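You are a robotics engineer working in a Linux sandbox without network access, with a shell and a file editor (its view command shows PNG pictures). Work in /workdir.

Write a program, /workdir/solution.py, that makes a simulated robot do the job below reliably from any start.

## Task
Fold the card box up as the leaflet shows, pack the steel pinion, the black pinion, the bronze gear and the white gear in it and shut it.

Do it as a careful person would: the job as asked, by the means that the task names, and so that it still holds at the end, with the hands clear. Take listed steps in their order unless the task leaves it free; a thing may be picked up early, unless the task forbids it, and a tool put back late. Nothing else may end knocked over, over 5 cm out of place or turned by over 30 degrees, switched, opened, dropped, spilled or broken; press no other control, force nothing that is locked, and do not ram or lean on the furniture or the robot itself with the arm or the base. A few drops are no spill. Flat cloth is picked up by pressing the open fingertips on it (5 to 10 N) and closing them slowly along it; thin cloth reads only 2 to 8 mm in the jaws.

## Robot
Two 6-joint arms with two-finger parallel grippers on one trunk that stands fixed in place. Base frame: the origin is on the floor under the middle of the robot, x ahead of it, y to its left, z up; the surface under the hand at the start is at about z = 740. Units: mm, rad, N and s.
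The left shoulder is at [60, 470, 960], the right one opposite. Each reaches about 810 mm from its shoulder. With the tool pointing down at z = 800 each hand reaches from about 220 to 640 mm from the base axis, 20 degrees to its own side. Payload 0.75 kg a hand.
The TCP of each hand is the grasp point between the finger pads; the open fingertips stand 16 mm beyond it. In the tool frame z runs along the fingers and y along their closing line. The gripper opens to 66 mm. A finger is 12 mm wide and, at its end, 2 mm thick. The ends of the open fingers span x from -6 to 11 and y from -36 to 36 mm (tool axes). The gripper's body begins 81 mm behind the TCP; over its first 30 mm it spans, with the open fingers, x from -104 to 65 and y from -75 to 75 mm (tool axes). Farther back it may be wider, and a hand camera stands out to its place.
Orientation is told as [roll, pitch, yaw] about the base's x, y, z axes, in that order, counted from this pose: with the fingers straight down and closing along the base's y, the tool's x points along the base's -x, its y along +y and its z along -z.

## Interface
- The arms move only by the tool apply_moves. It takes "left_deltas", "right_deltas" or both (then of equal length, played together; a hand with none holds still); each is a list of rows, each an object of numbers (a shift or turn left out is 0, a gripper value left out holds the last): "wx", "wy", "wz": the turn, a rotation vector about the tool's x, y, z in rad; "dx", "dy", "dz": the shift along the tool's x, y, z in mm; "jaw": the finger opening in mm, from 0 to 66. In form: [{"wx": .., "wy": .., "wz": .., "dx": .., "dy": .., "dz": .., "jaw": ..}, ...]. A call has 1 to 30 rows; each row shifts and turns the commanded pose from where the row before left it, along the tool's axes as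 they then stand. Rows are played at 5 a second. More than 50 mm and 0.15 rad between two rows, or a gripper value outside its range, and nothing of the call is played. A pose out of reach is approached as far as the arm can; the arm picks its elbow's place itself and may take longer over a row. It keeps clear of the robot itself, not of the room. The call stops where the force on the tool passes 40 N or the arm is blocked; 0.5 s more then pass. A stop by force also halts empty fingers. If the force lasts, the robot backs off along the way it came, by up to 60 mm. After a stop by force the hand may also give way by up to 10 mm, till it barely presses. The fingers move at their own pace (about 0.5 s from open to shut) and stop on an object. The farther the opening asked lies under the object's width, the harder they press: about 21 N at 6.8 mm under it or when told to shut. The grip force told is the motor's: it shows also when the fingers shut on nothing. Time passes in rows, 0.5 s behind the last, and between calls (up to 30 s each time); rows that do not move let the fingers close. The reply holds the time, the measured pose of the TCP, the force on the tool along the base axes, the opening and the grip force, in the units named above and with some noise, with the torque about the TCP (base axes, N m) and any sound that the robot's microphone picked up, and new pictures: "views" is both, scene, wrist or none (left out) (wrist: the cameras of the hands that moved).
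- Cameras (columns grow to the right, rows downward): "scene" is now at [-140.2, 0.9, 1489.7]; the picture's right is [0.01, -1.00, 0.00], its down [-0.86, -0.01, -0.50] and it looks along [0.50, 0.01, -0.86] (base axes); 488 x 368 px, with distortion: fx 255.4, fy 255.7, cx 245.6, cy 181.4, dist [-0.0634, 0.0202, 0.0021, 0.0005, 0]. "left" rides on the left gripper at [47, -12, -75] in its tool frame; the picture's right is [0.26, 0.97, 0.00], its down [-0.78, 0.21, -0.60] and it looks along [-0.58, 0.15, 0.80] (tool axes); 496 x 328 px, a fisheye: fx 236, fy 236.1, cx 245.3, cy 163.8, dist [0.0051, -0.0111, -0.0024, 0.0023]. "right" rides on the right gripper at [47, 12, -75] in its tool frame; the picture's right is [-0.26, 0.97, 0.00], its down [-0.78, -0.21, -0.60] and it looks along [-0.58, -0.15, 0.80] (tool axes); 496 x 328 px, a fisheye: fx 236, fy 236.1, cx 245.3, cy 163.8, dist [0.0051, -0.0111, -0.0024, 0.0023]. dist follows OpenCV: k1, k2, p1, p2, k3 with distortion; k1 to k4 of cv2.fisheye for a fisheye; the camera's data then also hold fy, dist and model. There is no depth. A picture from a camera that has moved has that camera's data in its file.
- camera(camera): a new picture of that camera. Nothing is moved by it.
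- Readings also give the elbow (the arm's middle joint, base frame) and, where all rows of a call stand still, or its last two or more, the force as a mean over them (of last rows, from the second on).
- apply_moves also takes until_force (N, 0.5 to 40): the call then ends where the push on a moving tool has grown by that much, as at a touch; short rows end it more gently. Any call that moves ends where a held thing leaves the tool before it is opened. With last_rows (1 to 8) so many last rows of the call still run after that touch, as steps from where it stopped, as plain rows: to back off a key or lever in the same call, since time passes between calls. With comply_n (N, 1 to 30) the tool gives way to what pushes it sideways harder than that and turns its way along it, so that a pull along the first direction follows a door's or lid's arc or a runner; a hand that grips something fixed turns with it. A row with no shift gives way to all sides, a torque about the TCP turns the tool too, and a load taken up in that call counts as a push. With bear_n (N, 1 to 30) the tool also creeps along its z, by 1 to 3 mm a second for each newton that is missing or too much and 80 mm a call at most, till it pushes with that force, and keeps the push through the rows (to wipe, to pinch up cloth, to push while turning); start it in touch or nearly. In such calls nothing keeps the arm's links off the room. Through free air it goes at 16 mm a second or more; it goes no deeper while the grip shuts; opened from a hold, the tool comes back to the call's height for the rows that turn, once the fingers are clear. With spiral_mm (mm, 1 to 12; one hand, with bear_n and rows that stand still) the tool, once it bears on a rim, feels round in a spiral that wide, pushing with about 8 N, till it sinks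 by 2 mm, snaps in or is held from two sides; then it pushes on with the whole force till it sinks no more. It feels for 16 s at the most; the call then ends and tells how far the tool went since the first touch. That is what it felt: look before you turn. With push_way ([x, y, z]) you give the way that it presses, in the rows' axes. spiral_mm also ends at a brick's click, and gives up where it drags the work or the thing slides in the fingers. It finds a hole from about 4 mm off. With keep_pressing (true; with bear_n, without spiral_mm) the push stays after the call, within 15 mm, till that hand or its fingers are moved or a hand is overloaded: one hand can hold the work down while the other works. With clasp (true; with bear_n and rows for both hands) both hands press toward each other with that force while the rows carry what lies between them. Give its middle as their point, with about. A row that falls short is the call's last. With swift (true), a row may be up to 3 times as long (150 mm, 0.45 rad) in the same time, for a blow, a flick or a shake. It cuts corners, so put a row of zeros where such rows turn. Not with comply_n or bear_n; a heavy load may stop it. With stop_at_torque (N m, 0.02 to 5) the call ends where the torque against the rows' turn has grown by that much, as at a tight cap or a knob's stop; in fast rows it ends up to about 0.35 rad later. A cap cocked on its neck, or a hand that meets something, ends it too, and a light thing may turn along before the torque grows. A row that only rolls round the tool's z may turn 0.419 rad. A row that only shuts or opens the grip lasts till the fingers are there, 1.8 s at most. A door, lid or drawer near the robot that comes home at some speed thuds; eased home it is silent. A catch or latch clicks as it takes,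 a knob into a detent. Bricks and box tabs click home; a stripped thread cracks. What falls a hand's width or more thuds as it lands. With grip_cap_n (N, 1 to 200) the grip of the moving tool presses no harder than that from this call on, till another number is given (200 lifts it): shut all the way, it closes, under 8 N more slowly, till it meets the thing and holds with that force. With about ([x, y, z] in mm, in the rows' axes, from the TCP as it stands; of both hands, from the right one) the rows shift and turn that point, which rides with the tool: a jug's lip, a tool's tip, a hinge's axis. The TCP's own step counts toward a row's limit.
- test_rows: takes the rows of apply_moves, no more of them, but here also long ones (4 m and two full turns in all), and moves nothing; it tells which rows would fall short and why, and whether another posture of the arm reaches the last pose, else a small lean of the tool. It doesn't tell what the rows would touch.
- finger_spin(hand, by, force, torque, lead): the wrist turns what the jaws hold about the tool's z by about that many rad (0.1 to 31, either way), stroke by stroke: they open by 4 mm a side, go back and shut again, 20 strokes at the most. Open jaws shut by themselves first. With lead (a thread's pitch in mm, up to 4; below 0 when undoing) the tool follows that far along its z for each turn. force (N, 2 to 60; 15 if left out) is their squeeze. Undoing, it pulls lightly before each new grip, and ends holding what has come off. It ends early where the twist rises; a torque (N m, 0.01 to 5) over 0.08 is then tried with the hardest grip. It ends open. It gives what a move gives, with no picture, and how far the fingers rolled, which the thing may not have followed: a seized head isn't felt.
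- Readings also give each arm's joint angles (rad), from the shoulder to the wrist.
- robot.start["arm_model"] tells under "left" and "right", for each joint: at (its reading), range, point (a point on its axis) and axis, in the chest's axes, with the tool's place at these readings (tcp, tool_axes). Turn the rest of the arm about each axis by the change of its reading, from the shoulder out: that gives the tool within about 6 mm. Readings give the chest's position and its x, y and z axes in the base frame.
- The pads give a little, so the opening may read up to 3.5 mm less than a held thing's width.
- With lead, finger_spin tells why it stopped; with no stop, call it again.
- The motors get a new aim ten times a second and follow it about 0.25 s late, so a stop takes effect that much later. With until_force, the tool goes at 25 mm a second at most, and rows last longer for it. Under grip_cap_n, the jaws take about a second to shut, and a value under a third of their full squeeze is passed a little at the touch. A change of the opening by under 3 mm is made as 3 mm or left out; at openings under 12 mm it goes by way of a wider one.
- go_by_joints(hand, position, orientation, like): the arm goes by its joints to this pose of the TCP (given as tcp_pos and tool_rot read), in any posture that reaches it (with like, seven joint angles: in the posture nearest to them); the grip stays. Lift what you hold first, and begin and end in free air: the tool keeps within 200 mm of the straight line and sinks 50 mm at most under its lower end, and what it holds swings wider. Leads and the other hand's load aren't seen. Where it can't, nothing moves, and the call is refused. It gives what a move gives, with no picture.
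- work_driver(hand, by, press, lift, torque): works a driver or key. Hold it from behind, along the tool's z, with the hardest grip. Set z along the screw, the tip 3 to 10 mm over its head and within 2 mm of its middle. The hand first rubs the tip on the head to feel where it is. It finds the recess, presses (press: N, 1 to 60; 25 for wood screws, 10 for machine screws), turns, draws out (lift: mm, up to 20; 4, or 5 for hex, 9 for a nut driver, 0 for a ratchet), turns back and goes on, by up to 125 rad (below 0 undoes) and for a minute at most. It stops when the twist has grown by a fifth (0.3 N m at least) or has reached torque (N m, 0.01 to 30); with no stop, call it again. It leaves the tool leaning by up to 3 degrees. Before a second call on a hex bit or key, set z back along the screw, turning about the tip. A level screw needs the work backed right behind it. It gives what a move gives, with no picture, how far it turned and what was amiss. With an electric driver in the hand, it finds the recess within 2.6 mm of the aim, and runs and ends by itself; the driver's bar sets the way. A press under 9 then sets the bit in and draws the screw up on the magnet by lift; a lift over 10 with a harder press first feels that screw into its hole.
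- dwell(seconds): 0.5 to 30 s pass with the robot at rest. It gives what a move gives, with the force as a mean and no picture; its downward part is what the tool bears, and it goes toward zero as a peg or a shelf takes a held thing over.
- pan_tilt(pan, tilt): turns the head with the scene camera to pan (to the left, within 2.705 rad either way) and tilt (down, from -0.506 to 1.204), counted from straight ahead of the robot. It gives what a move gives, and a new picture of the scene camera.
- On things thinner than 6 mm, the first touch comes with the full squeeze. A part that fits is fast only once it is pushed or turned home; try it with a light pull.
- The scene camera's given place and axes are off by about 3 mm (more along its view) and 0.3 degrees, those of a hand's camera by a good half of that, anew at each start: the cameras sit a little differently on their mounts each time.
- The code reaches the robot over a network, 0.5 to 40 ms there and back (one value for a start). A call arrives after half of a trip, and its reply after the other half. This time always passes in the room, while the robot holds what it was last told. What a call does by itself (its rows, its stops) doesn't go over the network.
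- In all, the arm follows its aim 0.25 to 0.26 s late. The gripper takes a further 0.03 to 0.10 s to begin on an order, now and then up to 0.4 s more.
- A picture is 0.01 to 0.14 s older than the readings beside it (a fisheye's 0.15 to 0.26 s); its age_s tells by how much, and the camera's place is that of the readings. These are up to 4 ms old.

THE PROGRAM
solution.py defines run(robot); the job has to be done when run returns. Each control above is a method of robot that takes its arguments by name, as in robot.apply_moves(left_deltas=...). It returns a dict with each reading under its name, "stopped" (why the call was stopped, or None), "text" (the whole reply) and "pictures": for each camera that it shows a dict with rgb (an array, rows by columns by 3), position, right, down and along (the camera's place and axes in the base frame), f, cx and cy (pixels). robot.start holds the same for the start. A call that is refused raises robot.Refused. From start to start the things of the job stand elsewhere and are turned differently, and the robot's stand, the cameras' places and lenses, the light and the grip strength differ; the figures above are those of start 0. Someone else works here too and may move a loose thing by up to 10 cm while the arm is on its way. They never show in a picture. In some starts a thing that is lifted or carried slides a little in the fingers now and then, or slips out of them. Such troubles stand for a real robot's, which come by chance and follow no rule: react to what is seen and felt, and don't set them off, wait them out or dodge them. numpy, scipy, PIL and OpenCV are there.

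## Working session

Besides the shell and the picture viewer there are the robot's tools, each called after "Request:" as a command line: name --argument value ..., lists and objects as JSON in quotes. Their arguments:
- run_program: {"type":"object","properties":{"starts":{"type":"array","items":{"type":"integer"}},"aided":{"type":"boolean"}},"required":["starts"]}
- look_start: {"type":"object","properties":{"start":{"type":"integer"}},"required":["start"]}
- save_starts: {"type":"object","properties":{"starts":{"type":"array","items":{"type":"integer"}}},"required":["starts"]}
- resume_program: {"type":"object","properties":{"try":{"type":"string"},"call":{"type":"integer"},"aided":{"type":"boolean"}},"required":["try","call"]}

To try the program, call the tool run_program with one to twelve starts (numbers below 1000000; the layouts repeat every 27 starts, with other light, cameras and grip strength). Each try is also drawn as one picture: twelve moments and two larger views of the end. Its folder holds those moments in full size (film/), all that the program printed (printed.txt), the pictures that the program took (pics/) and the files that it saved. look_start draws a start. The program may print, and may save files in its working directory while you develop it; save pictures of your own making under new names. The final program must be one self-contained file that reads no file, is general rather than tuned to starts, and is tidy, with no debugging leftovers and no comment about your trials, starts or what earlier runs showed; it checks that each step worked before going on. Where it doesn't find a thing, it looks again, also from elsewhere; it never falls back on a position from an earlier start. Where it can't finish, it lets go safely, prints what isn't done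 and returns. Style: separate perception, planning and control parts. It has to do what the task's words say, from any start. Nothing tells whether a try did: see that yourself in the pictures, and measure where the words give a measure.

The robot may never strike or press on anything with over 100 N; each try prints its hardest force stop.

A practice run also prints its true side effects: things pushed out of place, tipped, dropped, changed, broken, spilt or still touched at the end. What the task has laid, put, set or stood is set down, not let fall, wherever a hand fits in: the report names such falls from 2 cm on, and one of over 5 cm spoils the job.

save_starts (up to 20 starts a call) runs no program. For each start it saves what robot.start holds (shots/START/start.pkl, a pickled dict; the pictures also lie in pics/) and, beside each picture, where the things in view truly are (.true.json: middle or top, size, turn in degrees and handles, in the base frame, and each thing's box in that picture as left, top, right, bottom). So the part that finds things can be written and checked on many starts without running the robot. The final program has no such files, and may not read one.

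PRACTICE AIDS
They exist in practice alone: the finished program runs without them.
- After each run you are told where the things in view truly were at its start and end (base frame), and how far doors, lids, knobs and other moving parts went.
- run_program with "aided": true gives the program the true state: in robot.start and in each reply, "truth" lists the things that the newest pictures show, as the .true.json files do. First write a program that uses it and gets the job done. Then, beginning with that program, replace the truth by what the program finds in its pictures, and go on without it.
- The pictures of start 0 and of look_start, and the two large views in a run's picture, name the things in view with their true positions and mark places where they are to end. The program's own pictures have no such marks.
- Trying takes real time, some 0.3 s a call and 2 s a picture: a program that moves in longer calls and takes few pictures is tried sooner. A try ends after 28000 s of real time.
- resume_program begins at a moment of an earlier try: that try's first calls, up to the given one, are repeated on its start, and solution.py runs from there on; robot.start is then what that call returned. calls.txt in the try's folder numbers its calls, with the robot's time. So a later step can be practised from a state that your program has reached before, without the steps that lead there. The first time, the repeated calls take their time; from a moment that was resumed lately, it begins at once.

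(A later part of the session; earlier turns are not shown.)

```bash
cd /workdir && cat src/a_geometry.py src/b_perception.py
```

```text
"""Fold a die-cut mailer box, pack four gears in it and shut it.

Parts: geometry (arm, camera and box models), perception, control, plan.
Units are mm and rad; crease angles and tool leans are given in degrees.
"""
import cv2
import numpy as np
from scipy.ndimage import map_coordinates
from scipy.spatial import cKDTree
from scipy.spatial.transform import Rotation

# ----------------------------------------------------------------------------
# Geometry
# ----------------------------------------------------------------------------
HANDS = ("left", "right")
CAMERAS = ("scene", *HANDS)
TABLE = 740.0
CARD = 2.9
TIP, TIP_X = 16.0, 4.5
EX, EY, EZ = np.eye(3)
TOOL_DOWN = np.diag([-1.0, 1.0, -1.0])
FLANGE = np.array([[0.0, 0, 1], [0, 1, 0], [-1, 0, 0]])


def vec(*values):
    return np.array(values, float)


def unit(v):
    v = np.asarray(v, float)
    return v / np.linalg.norm(v, axis=-1, keepdims=True)


def turn(rotvec):
    return cv2.Rodrigues(np.asarray(rotvec, float))[0]


def rotvec_of(matrix):
    return Rotation.from_matrix(matrix).as_rotvec()


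def frame(rotation=np.eye(3), position=(0, 0, 0)):
    pose = np.eye(4)
    pose[:3, :3], pose[:3, 3] = rotation, position
    return pose


def apply(pose, points):
    return np.asarray(points, float) @ pose[:3, :3].T + pose[:3, 3]


def table_frame(x, y, yaw):
    return frame(turn(EZ * yaw), (x, y, TABLE))


def blend(a, b, share):
    swing = rotvec_of(a[:3, :3].T @ b[:3, :3])
    return frame(a[:3, :3] @ turn(swing * share), a[:3, 3] + share * (b[:3, 3] - a[:3, 3]))


def distance(a, b):
    """Shift and turn between two poses."""
    return (np.linalg.norm(a[:3, 3] - b[:3, 3]),
            np.linalg.norm(rotvec_of(a[:3, :3].T @ b[:3, :3])))


def side_of(hand):
    return 1.0 if hand == "left" else -1.0


def shoulder(hand):
    return vec(60, 470 * side_of(hand), 960)


def forward(hand, q, flaws=np.zeros(15)):
    """Tool pose for the six joint angles. An arm's flaws are the errors of its joint zeros (6),
    its shoulder's place (3) and tilt (2) and its links' lengths and sideways set (4)."""
    sign = -side_of(hand)
    q = q + flaws[:6]
    upper, fore, wrist, aside = flaws[11:]
    r = turn((*flaws[9:11], 0)) @ turn(EZ * sign * q[0]) @ turn(EY * q[1])
    p = shoulder(hand) + flaws[6:9] + r @ vec(59.5, aside, 300 + upper)
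    r = r @ turn(EY * (q[2] - np.pi / 2))
    p = p + (300 + fore) * r[:, 0]
    r = r @ turn(EX * sign * q[3]) @ turn(EY * q[4]) @ turn(EX * sign * q[5])
    return frame(r @ FLANGE, p + (200 + wrist) * r[:, 0])


def jacobian(hand, q, point):
    """How a point of the tool (tool axes) moves with each joint, in mm per rad."""
    here = apply(forward(hand, q), point)
    return np.array([apply(forward(hand, q + 1e-4 * e), point) - here for e in np.eye(6)]) / 1e-4


def inverse(hand, pose):
    """Joint angles (elbow up) for a tool pose; the arm is stretched if it is too far."""
    sign = -side_of(hand)
    wrist = pose[:3, 3] - 200 * pose[:3, 2] - shoulder(hand)
    azimuth, out = np.arctan2(wrist[1], wrist[0]), np.hypot(wrist[0], wrist[1])
    upper, span = np.hypot(59.5, 300), np.linalg.norm(wrist)
    bend = np.arccos(min(1.0, (upper ** 2 + span ** 2 - 300 ** 2) / (2 * upper * span)))
    rise = np.arctan2(wrist[2], out) + bend
    fore = np.arctan2(wrist[2] - upper * np.sin(rise), out - upper * np.cos(rise))
    q1 = np.arctan2(300, 59.5) - rise
    m = (turn(EZ * azimuth) @ turn(-EY * fore)).T @ pose[:3, :3] @ FLANGE.T
    return vec(sign * azimuth, q1, np.pi / 2 - fore - q1, sign * np.arctan2(m[1, 0], -m[2, 0]),
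               np.arccos(np.clip(m[0, 0], -1, 1)), sign * np.arctan2(m[0, 1], m[0, 2]))


def read_pose(reply, hand):
    rotation = Rotation.from_euler("xyz", reply[hand + "_tool_rot"]).as_matrix()
    return frame(rotation @ TOOL_DOWN, reply[hand + "_tcp_pos"])


def attitude(heading, lean_x=0.0, lean_y=0.0):
    """Tool axes: fingers down, the hand camera looking toward `heading` (0 is +x), then
    leant so that the fingers point toward +x by lean_x and toward +y by lean_y (degrees)."""
    lean = np.radians(vec(lean_y, -lean_x, 0))
    return turn(lean) @ turn(EZ * np.radians(heading)) @ TOOL_DOWN


def tip_pose(point, rotation, across=0.0):
    """Tool pose that puts the middle between the fingertips, or a place `across` it along
    the closing line, at a point."""
    return frame(rotation, np.asarray(point, float) - rotation @ vec(TIP_X, across, TIP))


class Camera:
    """A picture with its lens model and its pose in the base frame."""

    def __init__(self, data):
        u, _, vt = np.linalg.svd(np.array([data["right"], data["down"], data["along"]], float).T)
        self.pose = frame(u @ vt, data["position"])
        self.focal = vec(data["f"], data.get("fy", data["f"]))
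        self.centre = vec(data["cx"], data["cy"])
        self.dist = np.asarray(data.get("dist", np.zeros(5)), float)
        self.fisheye = data.get("model") == "fisheye"
        self.rgb = data["rgb"]

    def _distort(self, ab):
        k, r2 = self.dist, (ab ** 2).sum(-1, keepdims=True)
        a, b = ab[..., :1], ab[..., 1:]
        skew = np.concatenate([2 * k[2] * a * b + k[3] * (r2 + 2 * a * a),
                               k[2] * (r2 + 2 * b * b) + 2 * k[3] * a * b], -1)
        return ab * (1 + r2 * (k[0] + r2 * (k[1] + r2 * k[4]))) + skew

    def _stretch(self, angle):
        k, a2 = self.dist, angle ** 2
        return 1 + a2 * (k[0] + a2 * (k[1] + a2 * (k[2] + a2 * k[3])))

    def project(self, points, pose=None):
        pose = self.pose if pose is None else pose
        local = (np.asarray(points, float) - pose[:3, 3]) @ pose[:3, :3]
        if self.fisheye:
            out = np.maximum(np.linalg.norm(local[..., :2], axis=-1, keepdims=True), 1e-9)
            angle = np.arctan2(out, local[..., 2:])
            flat = local[..., :2] / out * angle * self._stretch(np.minimum(angle, 1.5))
        else:
            flat = self._distort(np.clip(local[..., :2] / np.maximum(local[..., 2:], 1), -2, 2))
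        return flat * self.focal + self.centre


def mirrored(half):
    return half + [(-x, y) for x, y in reversed(half)]


def blank_panels():
    """name: (parent, point on the crease, crease axis, outline) in the flat blank.

    The box frame lies on the table under the middle of the floor panel, with y toward the lid.
    """
    panels = {
        "floor": (None, None, None, mirrored([(81.5, 81.5), (81.5, -81.5)])),
        "front": ("floor", (0, -81.5), -EX, mirrored([(82.5, -81.5), (82.5, -134.7)])),
        "rim": ("front", (0, -134.7), -EX, mirrored([(78.7, -134.7), (78.7, -141.4)])),
        "inner": ("rim", (0, -141.4), -EX, mirrored(
            [(78.5, -141.4), (76.3, -193), (61, -193), (60, -196), (29, -196), (28, -193)])),
        "back": ("floor", (0, 81.5), EX, mirrored([(81.5, 134.6), (81.5, 81.5)])),
        "lid": ("back", (0, 134.6), EX, mirrored([(78, 287.4), (78, 134.6)])),
        "flap": ("lid", (0, 287.4), EX, mirrored([(60.6, 331.5), (72.6, 287.4)])),
    }
    wing = [(77, 279.4), (122, 263.6), (122, 190), (117, 179), (111.7, 169), (105.5, 159.3),
            (99.5, 152), (92.6, 146), (85.7, 141.7), (77, 139.5)]
    ear = [(84.5, 78.2), (84.5, 138.2), (122.2, 138.2), (132.7, 119), (132.7, 78.2)]
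    for name, s in (("far", 1), ("near", -1)):
        side = [(81.5 * s, 78.2), (134.7 * s, 78.2), (134.7 * s, -78.2), (81.5 * s, -78.2)]
        panels[name + " side"] = ("floor", (81.5 * s, 0), -s * EY, side)
        panels[name + " wing"] = ("lid", (77 * s, 0), -s * EY, [(s * x, y) for x, y in wing])
        for end, e in (("back", 1), ("front", -1)):
            panels[f"{name} {end} ear"] = (name + " side", (0, 78.2 * e), e * EX,
                                           [(s * x, e * y) for x, y in ear])
    return panels


PANELS = blank_panels()


class Box:
    """Where the box lies and how far each crease is folded."""

    def __init__(self, place, angles=None):
        self.place = np.array(place, float)
        self.angles = {name: 0.0 for name in PANELS if name != "floor"}
        self.angles.update(angles or {})

    @property
    def pose(self):
        return table_frame(*self.place)

    def folded(self, angles):
        return Box(self.place, {**self.angles, **angles})

    def panel_frames(self):
        """For each panel, the map from the flat blank to the box frame."""
        frames = {"floor": np.eye(4)}
        for name, (parent, point, axis, _) in PANELS.items():
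            if parent:
                pivot, r = vec(*point, CARD / 2), turn(axis * np.radians(self.angles[name]))
                frames[name] = frames[parent] @ frame(r, pivot - r @ pivot)
        return frames




# ----------------------------------------------------------------------------
# Perception: the card's outline against the blue mat
# ----------------------------------------------------------------------------
MAT_HUE = -0.43  # log(red / blue) of the mat once grey is neutral; the card has the opposite
# How far the head camera's mount and an arm's build (see forward) usually are from nominal.
MOUNT = vec(2, 2, 3, 0.004, 0.004, 0.004)
FLAWS = vec(0.03, 0.015, 0.015, 0.06, 0.03, 0.06, 4, 4, 3, 0.007, 0.007, 1.5, 1.5, 1.2, 1.5)


def border_samples(step=5.0):
    """Points round each panel of the flat blank: (panel index, point, outward normal)."""
    owner, points, normals = [], [], []
    for index, (_, _, _, outline) in enumerate(PANELS.values()):
        corners = np.c_[np.array(outline, float), np.full(len(outline), CARD / 2)]
        ends = np.roll(corners, -1, 0)
        winding = np.sign(np.cross(corners, ends)[:, 2].sum())
        for a, b in zip(corners, ends):
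            count = int(np.ceil(np.linalg.norm(b - a) / step))
            for share in np.arange(count + 1) / count:
                owner.append(index)
                points.append(a + share * (b - a))
                normals.append(np.cross(unit(b - a), EZ) * winding * (0 < share < 1))
    return np.array(owner), np.array(points), np.array(normals)


OWNER, BORDER, OUTWARD = border_samples()


def placed(box, points, owner):
    """Points of the flat blank in the base frame, and the axes of their panels."""
    frames = np.array([box.pose @ pose for pose in box.panel_frames().values()])[owner]
    return np.einsum("nij,nj->ni", frames[:, :3, :3], points) + frames[:, :3, 3], frames[:, :3, :3]


def paint(shape, pixels):
    """Mask of the panels whose borders lie at these pixels."""
    mask = np.zeros(shape, np.uint8)
    corners = np.round(pixels * 8).astype(np.int32)
    for index in range(len(PANELS)):
        cv2.fillPoly(mask, [corners[OWNER == index]], 1, shift=3)
    return mask


def sample(image, pixels):
    return map_coordinates(image, [pixels[..., 1], pixels[..., 0]], order=1, cval=0)


def red_gain(rgb):
    """The factor on red that takes out a camera's colour cast, judged by the mat."""
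    colour = cv2.GaussianBlur(rgb, (0, 0), 2).reshape(-1, 3).astype(float)
    colour = colour[colour.sum(1) > 210]
    hue = np.log((colour[:, 0] + 1) / (colour[:, 2] + 1))
    return np.exp(MAT_HUE - np.median(hue[hue < np.percentile(hue, 3) + 0.2]))


class View(Camera):
    """A picture with its hue (mat -1, grey 0, card +1) and the warmth that shows their edges.

    `given` is the camera's nominal pose; for a hand's camera it is relative to the tool, and
    `q` holds that arm's joint readings.
    """

    def __init__(self, data, gain, name, q=None):
        super().__init__(data)
        self.name, self.q = name, q
        self.given = self.pose if q is None else np.linalg.inv(forward(name, q)) @ self.pose
        self.colour = cv2.GaussianBlur(self.rgb.astype(np.float32), (0, 0), 0.6) * np.float32([gain, 1, 1])
        red, blue = self.colour[..., 0], self.colour[..., 2]
        self.hue = np.log((red + 6) / (blue + 6)) / -MAT_HUE
        self.warmth = red - blue
        self.kind = np.sign(self.hue) * (np.abs(self.hue) > 0.5)

    def pose_for(self, mounts, flaws):
        carrier = forward(self.name, self.q, flaws[self.name]) if self.name in HANDS else np.eye(4)
        return carrier @ self.given @ mounts[self.name]

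    def table_grid(self, low, high, cell, height=0):
        """A grid of (x, y) over the table, and where the picture shows it."""
        grid = np.dstack(np.mgrid[low[0]:high[0]:cell, low[1]:high[1]:cell])
        return grid, self.project(np.dstack([grid, np.full(grid.shape[:2], TABLE + height)]))

    def silhouette(self, box):
        return paint(self.hue.shape, self.project(placed(box, BORDER, OWNER)[0]))

    def mismatch(self, box):
        """Pixels that show mat where the box should be, less those that show card there."""
        return -(self.kind * self.silhouette(box)).sum()

    def edges(self, box, pose, reach):
        """Look across the box's expected outline, so many pixels each way, for the true one."""
        points, axes = placed(box, BORDER, OWNER)
        outward, toward = np.einsum("nij,nj->ni", axes, OUTWARD), pose[:3, 3] - points
        face = np.sign((axes[:, :, 2] * toward).sum(1))
        depth = face * ((outward * toward).sum(1) < 0) * CARD / 2
        seen = points + depth[:, None] * axes[:, :, 2]
        pixels = self.project(seen, pose)
        along = self.project(seen + np.cross(outward, axes[:, :, 2]), pose) - pixels
        normal = np.c_[-along[:, 1], along[:, 0]] / (np.linalg.norm(along, axis=1)[:, None] + 1e-9)
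        normal *= np.sign(((self.project(seen + outward, pose) - pixels) * normal).sum(1))[:, None]
        mask = paint(self.hue.shape, self.project(points, pose)).astype(np.float32)
        free = sample(mask, pixels + 2.5 * normal) + sample(mask, pixels + 5 * normal) < 0.5
        keep = np.flatnonzero(free & OUTWARD.any(1) & (sample(mask, pixels - 2.5 * normal) > 0.5))
        pixels, normal = pixels[keep], normal[keep]

        span = np.arange(-reach - 3, reach + 3.1, 0.5)
        lines = pixels[:, None] + span[:, None] * normal[:, None]
        hue, warmth = sample(self.hue, lines), sample(self.warmth, lines)
        drop = np.where((hue[:, :-12] > 0.5) & (hue[:, 12:] < -0.5), warmth[:, 4:-8] - warmth[:, 8:-4], 0)
        best = (drop * (1 - 0.5 * np.abs(span[6:-6]) / reach)).argmax(1)
        rows = np.arange(len(keep))
        found = drop[rows, best] > 10
        window = warmth[rows[:, None], best[:, None] + np.arange(13)][found]
        share = np.clip((window - window[:, -1:]) / (window[:, :1] - window[:, -1:]), -0.2, 1.2)
        offset = span[best[found]] + share.sum(1) / 2 - 0.25
        keep = keep[found]
        return Edges(self, BORDER[keep] + depth[keep, None] * EZ, OWNER[keep],
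                     pixels[found] + offset[:, None] * normal[found], normal[found])


class Edges:
    """Points of the blank, and the lines in a picture on which they were found."""

    def __init__(self, view, points, owner, pixels, normals):
        self.view, self.points, self.owner, self.pixels, self.normals = view, points, owner, pixels, normals

    def misses(self, box, pose):
        seen = self.view.project(placed(box, self.points, self.owner)[0], pose)
        return ((seen - self.pixels) * self.normals).sum(1)


def adjust(views, model, spread, reaches):
    """Fit model(values) = [(box, camera pose) for each view] to the outline in the views.

    `spread` tells how large the values may be. Gives the values and, for each view, how many
    edge points agree with them.
    """
    scaled = np.zeros(len(spread))
    for reach in reaches:
        found = [view.edges(*state, reach) for view, state in zip(views, model(scaled * spread))]

        def misses(x):
            return [edges.misses(*state) for edges, state in zip(found, model(x * spread))]

        error = np.concatenate(misses(scaled))
        slope = np.array([np.concatenate(misses(scaled + 1e-3 * e)) - error
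                          for e in np.eye(len(spread))]).T / 1e-3
        step = np.zeros(len(spread))
        for _ in range(6):
            weight = 1 / (1 + ((error + slope @ step) / max(0.6, reach / 6)) ** 2)
            normal = slope.T @ (slope * weight[:, None]) + np.eye(len(spread))
            step = -np.linalg.solve(normal, slope.T @ (weight * error) + scaled)
        scaled = scaled + step
    agree = [int((np.abs(error) < 1).sum()) for error in misses(scaled)]
    return scaled * spread, agree


def search_box(view, box, turns):
    """The place at which a box of this shape, turned by one of `turns`, best covers the card."""
    cell, corner = 4.0, vec(-250, -850)
    grid, pixels = view.table_grid(corner, (950, 850), cell)
    ground = sample(view.kind, pixels)
    ground[grid[..., 0] < 50] = 0
    eye, half, best = view.pose[:3, 3], 95, (-np.inf, None)
    for yaw in box.place[2] + np.radians(turns):
        points = placed(Box((*box.place[:2], yaw), box.angles), BORDER, OWNER)[0]
        shadow = eye + (points - eye) * (TABLE - eye[2]) / (points[:, 2:] - eye[2])
        inside = paint((2 * half + 1,) * 2, (shadow[:, 1::-1] - box.place[1::-1]) / cell + half)
        pattern = 2.0 * inside - cv2.dilate(inside, np.ones((9, 9)))
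        scores = cv2.matchTemplate(ground, pattern.astype(np.float32), cv2.TM_CCORR)
        cells = np.unravel_index(scores.argmax(), scores.shape)
        if scores.max() > best[0]:
            best = scores.max(), (*((np.array(cells) + half) * cell + corner), yaw)
    return Box(best[1], box.angles)


def fit_box(views, box, unsure):
    """The box as the views show it. `box` is what is expected; the creases named in `unsure`
    may be anywhere, the others and the place have to be about right."""
    def cost(name, angle):
        mismatch = sum(view.mismatch(box.folded({name: angle})) for view in views)
        return mismatch + 0.25 * len(views) * abs(angle - expected[name])

    expected = box.angles
    names = [name for name in expected if expected[name] or name in unsure]
    for name in 2 * list(unsure):
        box = box.folded({name: min(range(-15, 100, 5), key=lambda angle: cost(name, angle))})

    def changed(values):
        bends = {name: box.angles[name] + bend for name, bend in zip(names, values[3:])}
        return Box(box.place + values[:3], box.angles).folded(bends)

    spread = np.r_[10, 10, 0.05, [6 if name in unsure else 2 for name in names]]
    values, agree = adjust(views, lambda x: [(changed(x), view.pose) for view in views], spread, (8, 5, 3, 2))
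    return changed(values), agree[0]


def nudge(values):
    """A small shift (mm) and turn (rad) as a pose."""
    return frame(turn(values[3:]), values[:3])


def calibrate(views, box):
    """Camera mounts and arm flaws that make all pictures of the flat blank agree.

    Gives the box, {camera: mount error}, {hand: flaws} and each view's agreeing edge points.
    """
    def unpack(values):
        shift, mounts, flaws = np.split(values, (3, 21))
        return (Box(box.place + shift), dict(zip(CAMERAS, map(nudge, mounts.reshape(3, 6)))),
                dict(zip(HANDS, flaws.reshape(2, -1))))

    def model(values):
        blank, mounts, flaws = unpack(values)
        return [(blank, view.pose_for(mounts, flaws)) for view in views]

    spread = np.r_[10, 10, 0.03, MOUNT, 0.55 * MOUNT, 0.55 * MOUNT, FLAWS, FLAWS]
    values, agree = adjust(views, model, spread, (40, 40, 25, 15, 8, 4, 3))
    return (*unpack(values), agree)


def find_gears(view, box):
    """Middles of round things of a gear's size that lie on the mat or the card, best first."""
    cell = 2.0
    grid, pixels = view.table_grid((100, -600), (780, 600), cell, 7)
    card = view.silhouette(box)
    off_mat = (0.7 - view.warmth / np.median(view.warmth[view.hue < -0.7])) / 0.35
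    off_card = (np.abs(view.hue - 1.35) - 0.7) / 0.25
    border = cv2.morphologyEx(card, cv2.MORPH_GRADIENT, np.ones((3, 3)))
    known = sample(np.float32(border == 0), pixels)
    foreign = sample(np.clip(np.where(card, off_card, off_mat), 0, 1), pixels) * known
    radius = np.hypot(*np.mgrid[-22:23, -22:23]) * cell

    def share(zone):
        kernel = np.float32(zone / zone.sum())
        return cv2.filter2D(foreign, -1, kernel) / np.maximum(cv2.filter2D(known, -1, kernel), 0.7)

    score = share(radius < 18) - 2.5 * share((radius > 32) & (radius < 41))
    score[(np.abs(grid - (440, 0)) > (280, 520)).any(-1)] = 0
    gears = []
    while score.max() > 0.45:
        middle = grid[np.unravel_index(score.argmax(), score.shape)]
        score[np.linalg.norm(grid - middle, axis=-1) < 33] = 0
        for _ in range(3):
            weight = foreign * (np.linalg.norm(grid - middle, axis=-1) < 29)
            middle = np.tensordot(weight, grid) / weight.sum()
        gears.append(middle)
    return gears


def bare_spots(view, room):
    """Places on the table that have so many mm of bare mat all round."""
    cell = 4.0
    grid, pixels = view.table_grid((200, -640), (760, 640), cell)
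    bare = np.uint8(sample(view.hue, pixels) < -0.6)
    return grid[cv2.distanceTransform(np.pad(bare, 1), cv2.DIST_L2, 5)[1:-1, 1:-1] * cell > room]
```

```bash
cd /workdir && cat src/c_control.py
```

```text
# ----------------------------------------------------------------------------
# Control
# ----------------------------------------------------------------------------
# How far a joint's aim must lead it while the joint moves up or down (rad).
LEAD_UP = vec(3.0, 11.5, 11.0, 4.0, 4.5, 4.0) / 1000
LEAD_DOWN = -vec(3.5, 27.5, 8.0, 4.0, 7.0, 4.0) / 1000
STIFFNESS = vec(160, 300, 400, 85, 100, 80)  # N m per rad
OPEN = 66.0


class Failure(Exception):
    """A step could not be done."""


class Step:
    """A point of a path: true tool pose, finger opening and the force to press with."""

    def __init__(self, pose=None, jaw=None, push=None):
        self.pose, self.jaw, self.push = pose, jaw, push


class Arm:
    """One arm: its readings, its calibration and the pose that it is commanded to."""

    def __init__(self, hand, reply):
        self.hand = hand
        self.flaws = np.zeros(len(FLAWS))
        self.read(reply)
        self.aim = read_pose(reply, hand)
        self.goal = self.q.copy()
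        self.lead = np.zeros(6)
        self.jaw = OPEN
        self.push = np.zeros(3)

    def read(self, reply):
        self.q = inverse(self.hand, read_pose(reply, self.hand))
        self.opening = reply[self.hand + "_opening"]
        self.force = np.array(reply[self.hand + "_ft_force"])

    @property
    def pose(self):
        return forward(self.hand, self.q, self.flaws)

    @property
    def target(self):
        return forward(self.hand, self.goal, self.flaws)

    def joints_for(self, pose):
        ideal = pose
        for _ in range(3):
            q = inverse(self.hand, ideal) - self.flaws[:6]
            ideal = pose @ np.linalg.inv(forward(self.hand, q, self.flaws)) @ forward(self.hand, q + self.flaws[:6])
        if q[2] < 0.27 or q[1] > 1.2 or not 0.1 < q[4] < 2.17 or max(abs(q[3]), abs(q[5])) > 3.02:
            raise Failure(f"the {self.hand} arm cannot reach {np.round(pose[:3, 3])}")
        return q

    def aim_for(self, q, push):
        """The command that brings the joints to q against their friction and presses there."""
        step = q - self.goal
        full = np.where(step > 0, LEAD_UP, LEAD_DOWN)
        self.lead += (full - self.lead) * np.minimum(1, np.abs(step) / 0.003)
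        self.goal, self.push = q, push
        return forward(self.hand, q + self.lead + self.strain())

    def strain(self):
        if not self.push.any():
            return np.zeros(6)
        return jacobian(self.hand, self.goal, EZ * TIP) @ self.push / 1000 / STIFFNESS

    def row_to(self, aim, jaw):
        step = np.linalg.inv(self.aim) @ aim
        self.aim, self.jaw = aim, jaw
        values = [*step[:3, 3], *rotvec_of(step[:3, :3]), jaw]
        return dict(zip(("dx", "dy", "dz", "wx", "wy", "wz", "jaw"), map(float, values)))

    def settle(self):
        """Go on from where the tool has come to rest."""
        self.goal = self.q.copy()

    def resync(self):
        """Take the command to be where the joints' readings and their friction put it."""
        self.settle()
        self.aim = forward(self.hand, self.q + self.lead + self.strain())

    def halt(self):
        """After a stop the robot commands the pose that it reads."""
        self.lead, self.push = np.zeros(6), np.zeros(3)
        self.resync()


class Rig:
    """Moves both arms along paths of true tool poses and takes pictures."""

    def __init__(self, robot):
        self.robot = robot
        self.reply = robot.start
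        self.arms = {hand: Arm(hand, robot.start) for hand in HANDS}
        self.mounts = {name: np.eye(4) for name in CAMERAS}
        self.gains = {}
        self.clicks = 0

    def take(self, reply):
        self.reply = reply
        self.clicks += reply["text"].partition("heard:")[2].partition("\n")[0].count("click")
        for arm in self.arms.values():
            arm.read(reply)

    def play(self, paths, speed=150.0, rest=0, together=False):
        """Run {hand: [pose or Step, ...]} and so many rows at rest; fails if the arms are stopped.

        With `together` the hands reach each of their steps at the same time.
        """
        legs = {hand: self._legs(hand, path, speed) for hand, path in paths.items()}
        if together:
            counts = np.max([[leg[2] for leg in way] for way in legs.values()], 0)
            legs = {hand: [(a, b, n) for (a, b, _), n in zip(way, counts)] for hand, way in legs.items()}
        tracks = {hand: self._track(hand, way) for hand, way in legs.items()}
        count = max(map(len, tracks.values())) + rest
        for track in tracks.values():
            track += track[-1:] * (count - len(track))
        rows = {hand: [] for hand in paths}
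        for k in range(count):
            moves = {}
            for hand, track in tracks.items():
                arm, (q, jaw, push) = self.arms[hand], track[k]
                moves[hand] = (arm.aim, arm.aim_for(q, push), jaw)
            parts = int(np.max([np.divide(distance(a, b), (48, 0.145))
                                for a, b, _ in moves.values()])) + 1
            for hand, (a, b, jaw) in moves.items():
                rows[hand] += [self.arms[hand].row_to(blend(a, b, (i + 1) / parts), jaw)
                               for i in range(parts)]
            if max(map(len, rows.values())) > 26 or k == count - 1:
                self._send(rows)
                rows = {hand: [] for hand in paths}

    def _legs(self, hand, path, speed):
        """A path as (from, to, number of rows), with what its steps leave out filled in."""
        arm = self.arms[hand]
        legs, last = [], Step(arm.target, arm.jaw, arm.push)
        for step in path:
            step = step if isinstance(step, Step) else Step(step)
            step = Step(last.pose if step.pose is None else step.pose,
                        last.jaw if step.jaw is None else step.jaw,
                        last.push if step.push is None else np.asarray(step.push, float))
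            shift, swing = distance(last.pose, step.pose)
            size = max(shift, swing * 280, 2 * np.linalg.norm(step.push - last.push))
            legs.append((last, step, max(1, int(np.ceil(size * 5 / speed - 0.01)))))
            last = step
        return legs

    def _track(self, hand, legs):
        """Rows of (joints, jaw, push) along straight lines."""
        return [(self.arms[hand].joints_for(blend(a.pose, b.pose, share)),
                 a.jaw + share * (b.jaw - a.jaw), a.push + share * (b.push - a.push))
                for a, b, count in legs for share in np.arange(1, count + 1) / count]

    def _send(self, rows):
        self.take(self.robot.apply_moves(**{hand + "_deltas": r for hand, r in rows.items()}))
        if self.reply["stopped"]:
            for hand in rows:
                self.arms[hand].halt()
            raise Failure(f"the move was stopped: {self.reply['stopped']}")
        if "out of reach" in self.reply["text"]:
            for hand in rows:
                self.arms[hand].resync()
            raise Failure("a pose was out of reach")

    def go(self, paths, speed=250.0, within=None):
        """Move through free air, then correct until the fingertips are within so many mm."""
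        self.play(paths, speed, rest=1 if within else 0)
        goals = {hand: self.arms[hand].target for hand in paths}
        for _ in range(4 if within else 0):
            off = {}
            for hand, goal in goals.items():
                arm = self.arms[hand]
                if np.linalg.norm(apply(arm.pose, EZ * TIP) - apply(goal, EZ * TIP)) > within:
                    arm.resync()
                    off[hand] = [goal]
            if not off:
                break
            self.play(off, speed, rest=1)

    def touch(self, paths, force=6.0):
        """End the paths just over a surface and settle the fingertips on it."""
        self.play({hand: path + [Step(push=-force * EZ)] for hand, path in paths.items()}, 60, rest=1)
        for hand in paths:
            self.arms[hand].settle()

    def wait(self, seconds):
        self.take(self.robot.dwell(seconds=seconds))

    def turn_head(self, pan, tilt):
        self.take(self.robot.pan_tilt(pan=pan, tilt=tilt))

    def calibrate(self, mounts, flaws):
        self.mounts = mounts
        for hand, arm in self.arms.items():
            arm.flaws = flaws[hand]

    def picture(self, name):
        data = self.robot.camera(camera=name)["pictures"][name]
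        if name not in self.gains:
            self.gains[name] = red_gain(data["rgb"])
        view = View(data, self.gains[name], name, self.arms[name].q if name in HANDS else None)
        view.pose = view.pose_for(self.mounts, {hand: arm.flaws for hand, arm in self.arms.items()})
        return view
```

```bash
cd /workdir && cat src/d_plan.py
```

```text
# ----------------------------------------------------------------------------
# Planning: where the hands, the box and the gears go
# ----------------------------------------------------------------------------
SIDES = {"near": -1, "far": 1}
ENDS = {"front": -1, "back": 1}
FREE = np.zeros(3)
# Places of the box at which both arms can work on a panel, clear of the robot's base plate.
WORK = {"near": (408, 45, 0), "far": (354, -80, 0), "front": (375, -45, 0), "back": (375, 45, 0),
        "lid": (360, 14, 0)}
# Per side wall: attitude of the prying hand (a low corner of its fingertip leads), holder's lean.
PRYING = {"near": (attitude(105, 8, 15), 33), "far": (attitude(78, -12, 21), 28)}
SLOTS = {"left": ((32, 33), (-32, 33), (-32, -24), (32, -24)),
         "right": ((32, -24), (-32, -24), (-32, 33), (32, 33))}
DISC, HUB_TOP = 11.0, 19.0  # heights of a gear
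REACH = 580.0  # from the shoulder to the wrist
PACK_LEAN = 12


def at(box, point, rotation, finger=None, jaw=None, push=None):
    """A step with the fingertips' middle, or the tip on the side `finger`, at a point of the
    box frame."""
    across = 0.0 if finger is None else np.sign(rotation[:, 1] @ finger) * jaw / 2
    force = None if push is None else box.pose[:3, :3] @ np.asarray(push, float)
    return Step(box.pose @ tip_pose(point, rotation, across), jaw, force)


def on(box, angles, panel, point):
    """Where a point of the flat blank is in the box frame with the creases at these angles."""
    return apply(box.folded(angles).panel_frames()[panel], point)


def axes(closing, fingers):
    return np.array([np.cross(closing, fingers), closing, fingers]).T


def between(a, b, degrees):
    return a * np.cos(np.radians(degrees)) + b * np.sin(np.radians(degrees))


def swung(out, degrees):
    """Direction of a panel that lay along `out` and is raised, and the way that it moves."""
    return between(out, EZ, degrees), between(EZ, -out, degrees)


def leaning(hand, lean, lean_x=0.0):
    """Fingers closing along x and pointing away from the hand's own side, its bulk outward."""
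    s = side_of(hand)
    return attitude(90 * s, lean_x, -lean * s)


def stretch(hand, pose):
    return np.linalg.norm(apply(pose, -200 * EZ) - shoulder(hand))


def home(hand):
    """Out of the head camera's sight of the work."""
    return tip_pose((300, 520 * side_of(hand), TABLE + 170), attitude(0))


def viewpoint(hand, target, rotation, far):
    """A pose within reach from which the hand's camera looks at a target from so far away."""
    s = side_of(hand)
    camera, sight = vec(47, -12 * s, -75), unit((-0.58, 0.15 * s, 0.8))
    pose = frame(rotation, target - rotation @ (camera + far * sight))
    while stretch(hand, pose) > REACH - 20:
        pose[:2, 3] += 5 * unit((shoulder(hand) - pose[:3, 3])[:2] * (0.3, 1))
    return pose


def survey_poses(hand, box):
    """Views of the blank with the wrist turned every way, which show up the arm's flaws."""
    s = side_of(hand)
    middle = np.maximum(apply(box.pose, (0, 60, 0)), (340, -np.inf, 0))
    views = ((0, -20, 0, 280, 20), (0, -20, 30, 240, 80), (90, 5, -15, 260, 20), (130, 10, -5, 260, -20),
             (90, -15, 15, 300, 80), (0, 10, 10, 290, 20), (-45, -10, 15, 240, 20), (-90, 0, 26, 230, 20),
             (-70, -15, 5, 270, -10), (0, -10, 40, 250, 20))
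    return [viewpoint(hand, middle + s * aside * EY, attitude(-s * heading, lean_x, -s * lean_y), far)
            for heading, lean_x, lean_y, far, aside in views]


def drag_pose(box, hand, spot, height):
    return tip_pose(apply(box.pose, (*spot, height)), leaning(hand, 15, -10))


def drag_spots(start, end):
    """A spot on the flat card for each hand that it can reach all the way."""
    def merit(hand, spot):
        poses = [drag_pose(box, hand, spot, 0) for box in (start, end)]
        room = min(min(pose[0, 3] - 245, REACH - stretch(hand, pose)) for pose in poses)
        return min(room, 15) - 0.05 * abs(spot[0]) + 0.02 * abs(spot[1])

    walled = max(start.angles["near side"], start.angles["far side"]) > 20
    rows = {"left": (150, 175, 200), "right": (-135,) if walled else (-30, -60, -110)}
    return {hand: max(((x, y) for x in range(-60, 61, 15) for y in rows[hand]),
                      key=lambda spot: merit(hand, spot)) for hand in HANDS}


def swept_area(box):
    """All that the card covers on its way to and between the work places."""
    places = [box.place + share * (WORK["near"] - box.place) for share in np.linspace(0, 1, 8)]
    for a, b in (("near", "far"), ("far", "front"), ("front", "back"), ("back", "lid")):
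        places += list(np.linspace(WORK[a], WORK[b], 5))
    return cKDTree(np.vstack([apply(Box(place).pose, BORDER)[:, :2] for place in places]))


def gear_pose(hand, point, height, lean):
    """Fingers leaning away from the shoulder, their lowest edge so high over a point."""
    way = unit(point - shoulder(hand)[:2])
    rotation = attitude(np.degrees(np.arctan2(way[1], way[0])), *(lean * way))
    lowest = min(1, lean / 20) * TIP_X * rotation[:, 0]
    return tip_pose(vec(*point, TABLE + height) - lowest, rotation)


def gear_lean(hand, point):
    """The least lean at which a hand reaches a gear."""
    return next((lean for lean in range(PACK_LEAN, 46, 2)
                 if stretch(hand, gear_pose(hand, point, DISC, lean)) < REACH), None)


def gear_hand(point):
    return "left" if point[1] > 0 else "right"


def parking_spot(hand, lean, spots, area):
    """Of the bare spots, one near the hand's far corner that the card never comes to."""
    s = side_of(hand)
    spots = spots[(spots[:, 0] < 565) & (spots[:, 1] * s > 300) & (spots[:, 1] * s < 500)]
    spots = spots[area.query(spots)[0] > 52]
    for spot in sorted(spots, key=lambda spot: np.linalg.norm(spot - (560, 490 * s))):
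        if inverse(hand, gear_pose(hand, spot, DISC, lean))[4] > 0.25:
            return spot
    raise Failure("no room to set a gear aside")


def ear_grip(box, side, end, angle, jaw, high=30, force=0.0):
    """The fingers across an ear from above, with the ear folded to this angle."""
    out, away = SIDES[side] * EX, ENDS[end] * EY
    up, inward = swung(out, np.interp(angle, (0, 45), (box.angles[f"{side} side"], 86)))
    fingers = between(-up, between(away, inward, max(angle, 10)), 8 if side == "near" else 5)
    closing = SIDES[side] * np.cross(between(away, inward, max(angle, 10)), up)
    point = 81.5 * out + 78.2 * away + 1.5 * EZ + high * up + 45 * between(away, inward, angle)
    return at(box, point, axes(closing, fingers), jaw=jaw, push=force * between(away, inward, angle + 90))


def roll_finger(box, front, bend, radius, lean, force, drag=0.0, back=0.0):
    """The leading fingertip on the inner wall, which is bent by `bend` from the front wall."""
    rim = min(90, 0.58 * bend)
    wall = box.folded({"front": front, "rim": rim, "inner": bend - rim}).panel_frames()["inner"]
    return at(box, apply(wall, (0, -141.4 - radius, -back)), attitude(0, -5, lean), EY, OPEN,
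              force * wall[:3, 2] - drag * wall[:3, 1])


def lid_carry(box, back, lid):
    """The lower finger under the flap, with the back wall and the lid at these angles."""
    rotation = attitude(0, -10, -np.interp(back + lid, (55, 110), (35, 25)))
    inward = rotation[:, 2] if back + lid < 60 else -swung(EY, back + lid)[0]
    edge = on(box, {"back": back, "lid": lid}, "flap", (0, 330, 0))
    return at(box, edge + 32 * inward, rotation, EY, np.interp(back, (40, 70), (OPEN, 28)))


def wing_grip(box, side, angle, jaw, along=115):
    """The fingers across a wing from the flap's end, with the wing folded to this angle."""
    lid = box.panel_frames()["lid"]
    wing, normal = (lid[:3, :3] @ way for way in swung(SIDES[side] * EX, angle))
    lean = np.interp(angle, (60, 135), (8, 33 if side == "near" else 22))
    point = apply(lid, (77 * SIDES[side], 134.6 + along, CARD / 2)) + 33 * wing
    return at(box, point, axes(-normal, -between(lid[:3, 1], wing, lean)), jaw=jaw)


def flap_grip(box, angle, jaw, out=24):
    """The fingers across the flap, which they fold to this angle while they draw the lid back."""
    give = np.interp(angle, (40, 110), (0, 1))
    angles = {"flap": angle, "back": box.angles["back"] - 9 * give, "lid": box.angles["lid"] - 7 * give}
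    flap = box.folded(angles).panel_frames()["flap"]
    fingers = -between(flap[:3, 1], -flap[:3, 0], np.interp(angle, (20, 110), (0, 25)))
    return at(box, apply(flap, (0, 287.4 + out, CARD / 2)), axes(-flap[:3, 2], fingers), jaw=jaw)


def behind_lid(box, back, lid, up, gap=0.0):
    """The upper finger on the lid's outer face, so far up from its hinge."""
    point = on(box, {"back": back, "lid": lid}, "lid", (0, 134.6 + up, -gap))
    return at(box, point, attitude(0, -5, -60), -EY, 56, FREE)


def astride(box, inner, outer, push=FREE):
    """One fingertip at each of two points in the box's middle plane, `inner` nearer its middle."""
    line = inner - outer
    lean = np.degrees(np.arctan(line[2] / line[1]))
    return at(box, inner, attitude(0, -5, lean), line, min(OPEN, np.linalg.norm(line)), push)


def over_hinge(box, lid):
    """One finger keeps the back wall upright while the other bends the lid down."""
    angles = {"back": 90, "lid": lid}
    return astride(box, on(box, angles, "lid", (0, 179.6, 0)), on(box, angles, "back", (0, 121.5, 0)), -8 * EY)


def over_flap(box, lid, flap, gap=0.0, push=FREE):
    """One finger holds the lid down while the other bends the flap in."""
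    angles = {"back": 90, "lid": lid, "flap": flap}
    return astride(box, on(box, angles, "lid", (0, 250.6, -gap)), on(box, angles, "flap", (0, 315.4, -gap)), push)


def on_lid(box, lid, lean, jaw):
    point = on(box, {"back": 90, "lid": lid}, "lid", (0, 250.6, 0))
    return at(box, point, attitude(0, -5, lean), EY, jaw, FREE)
```

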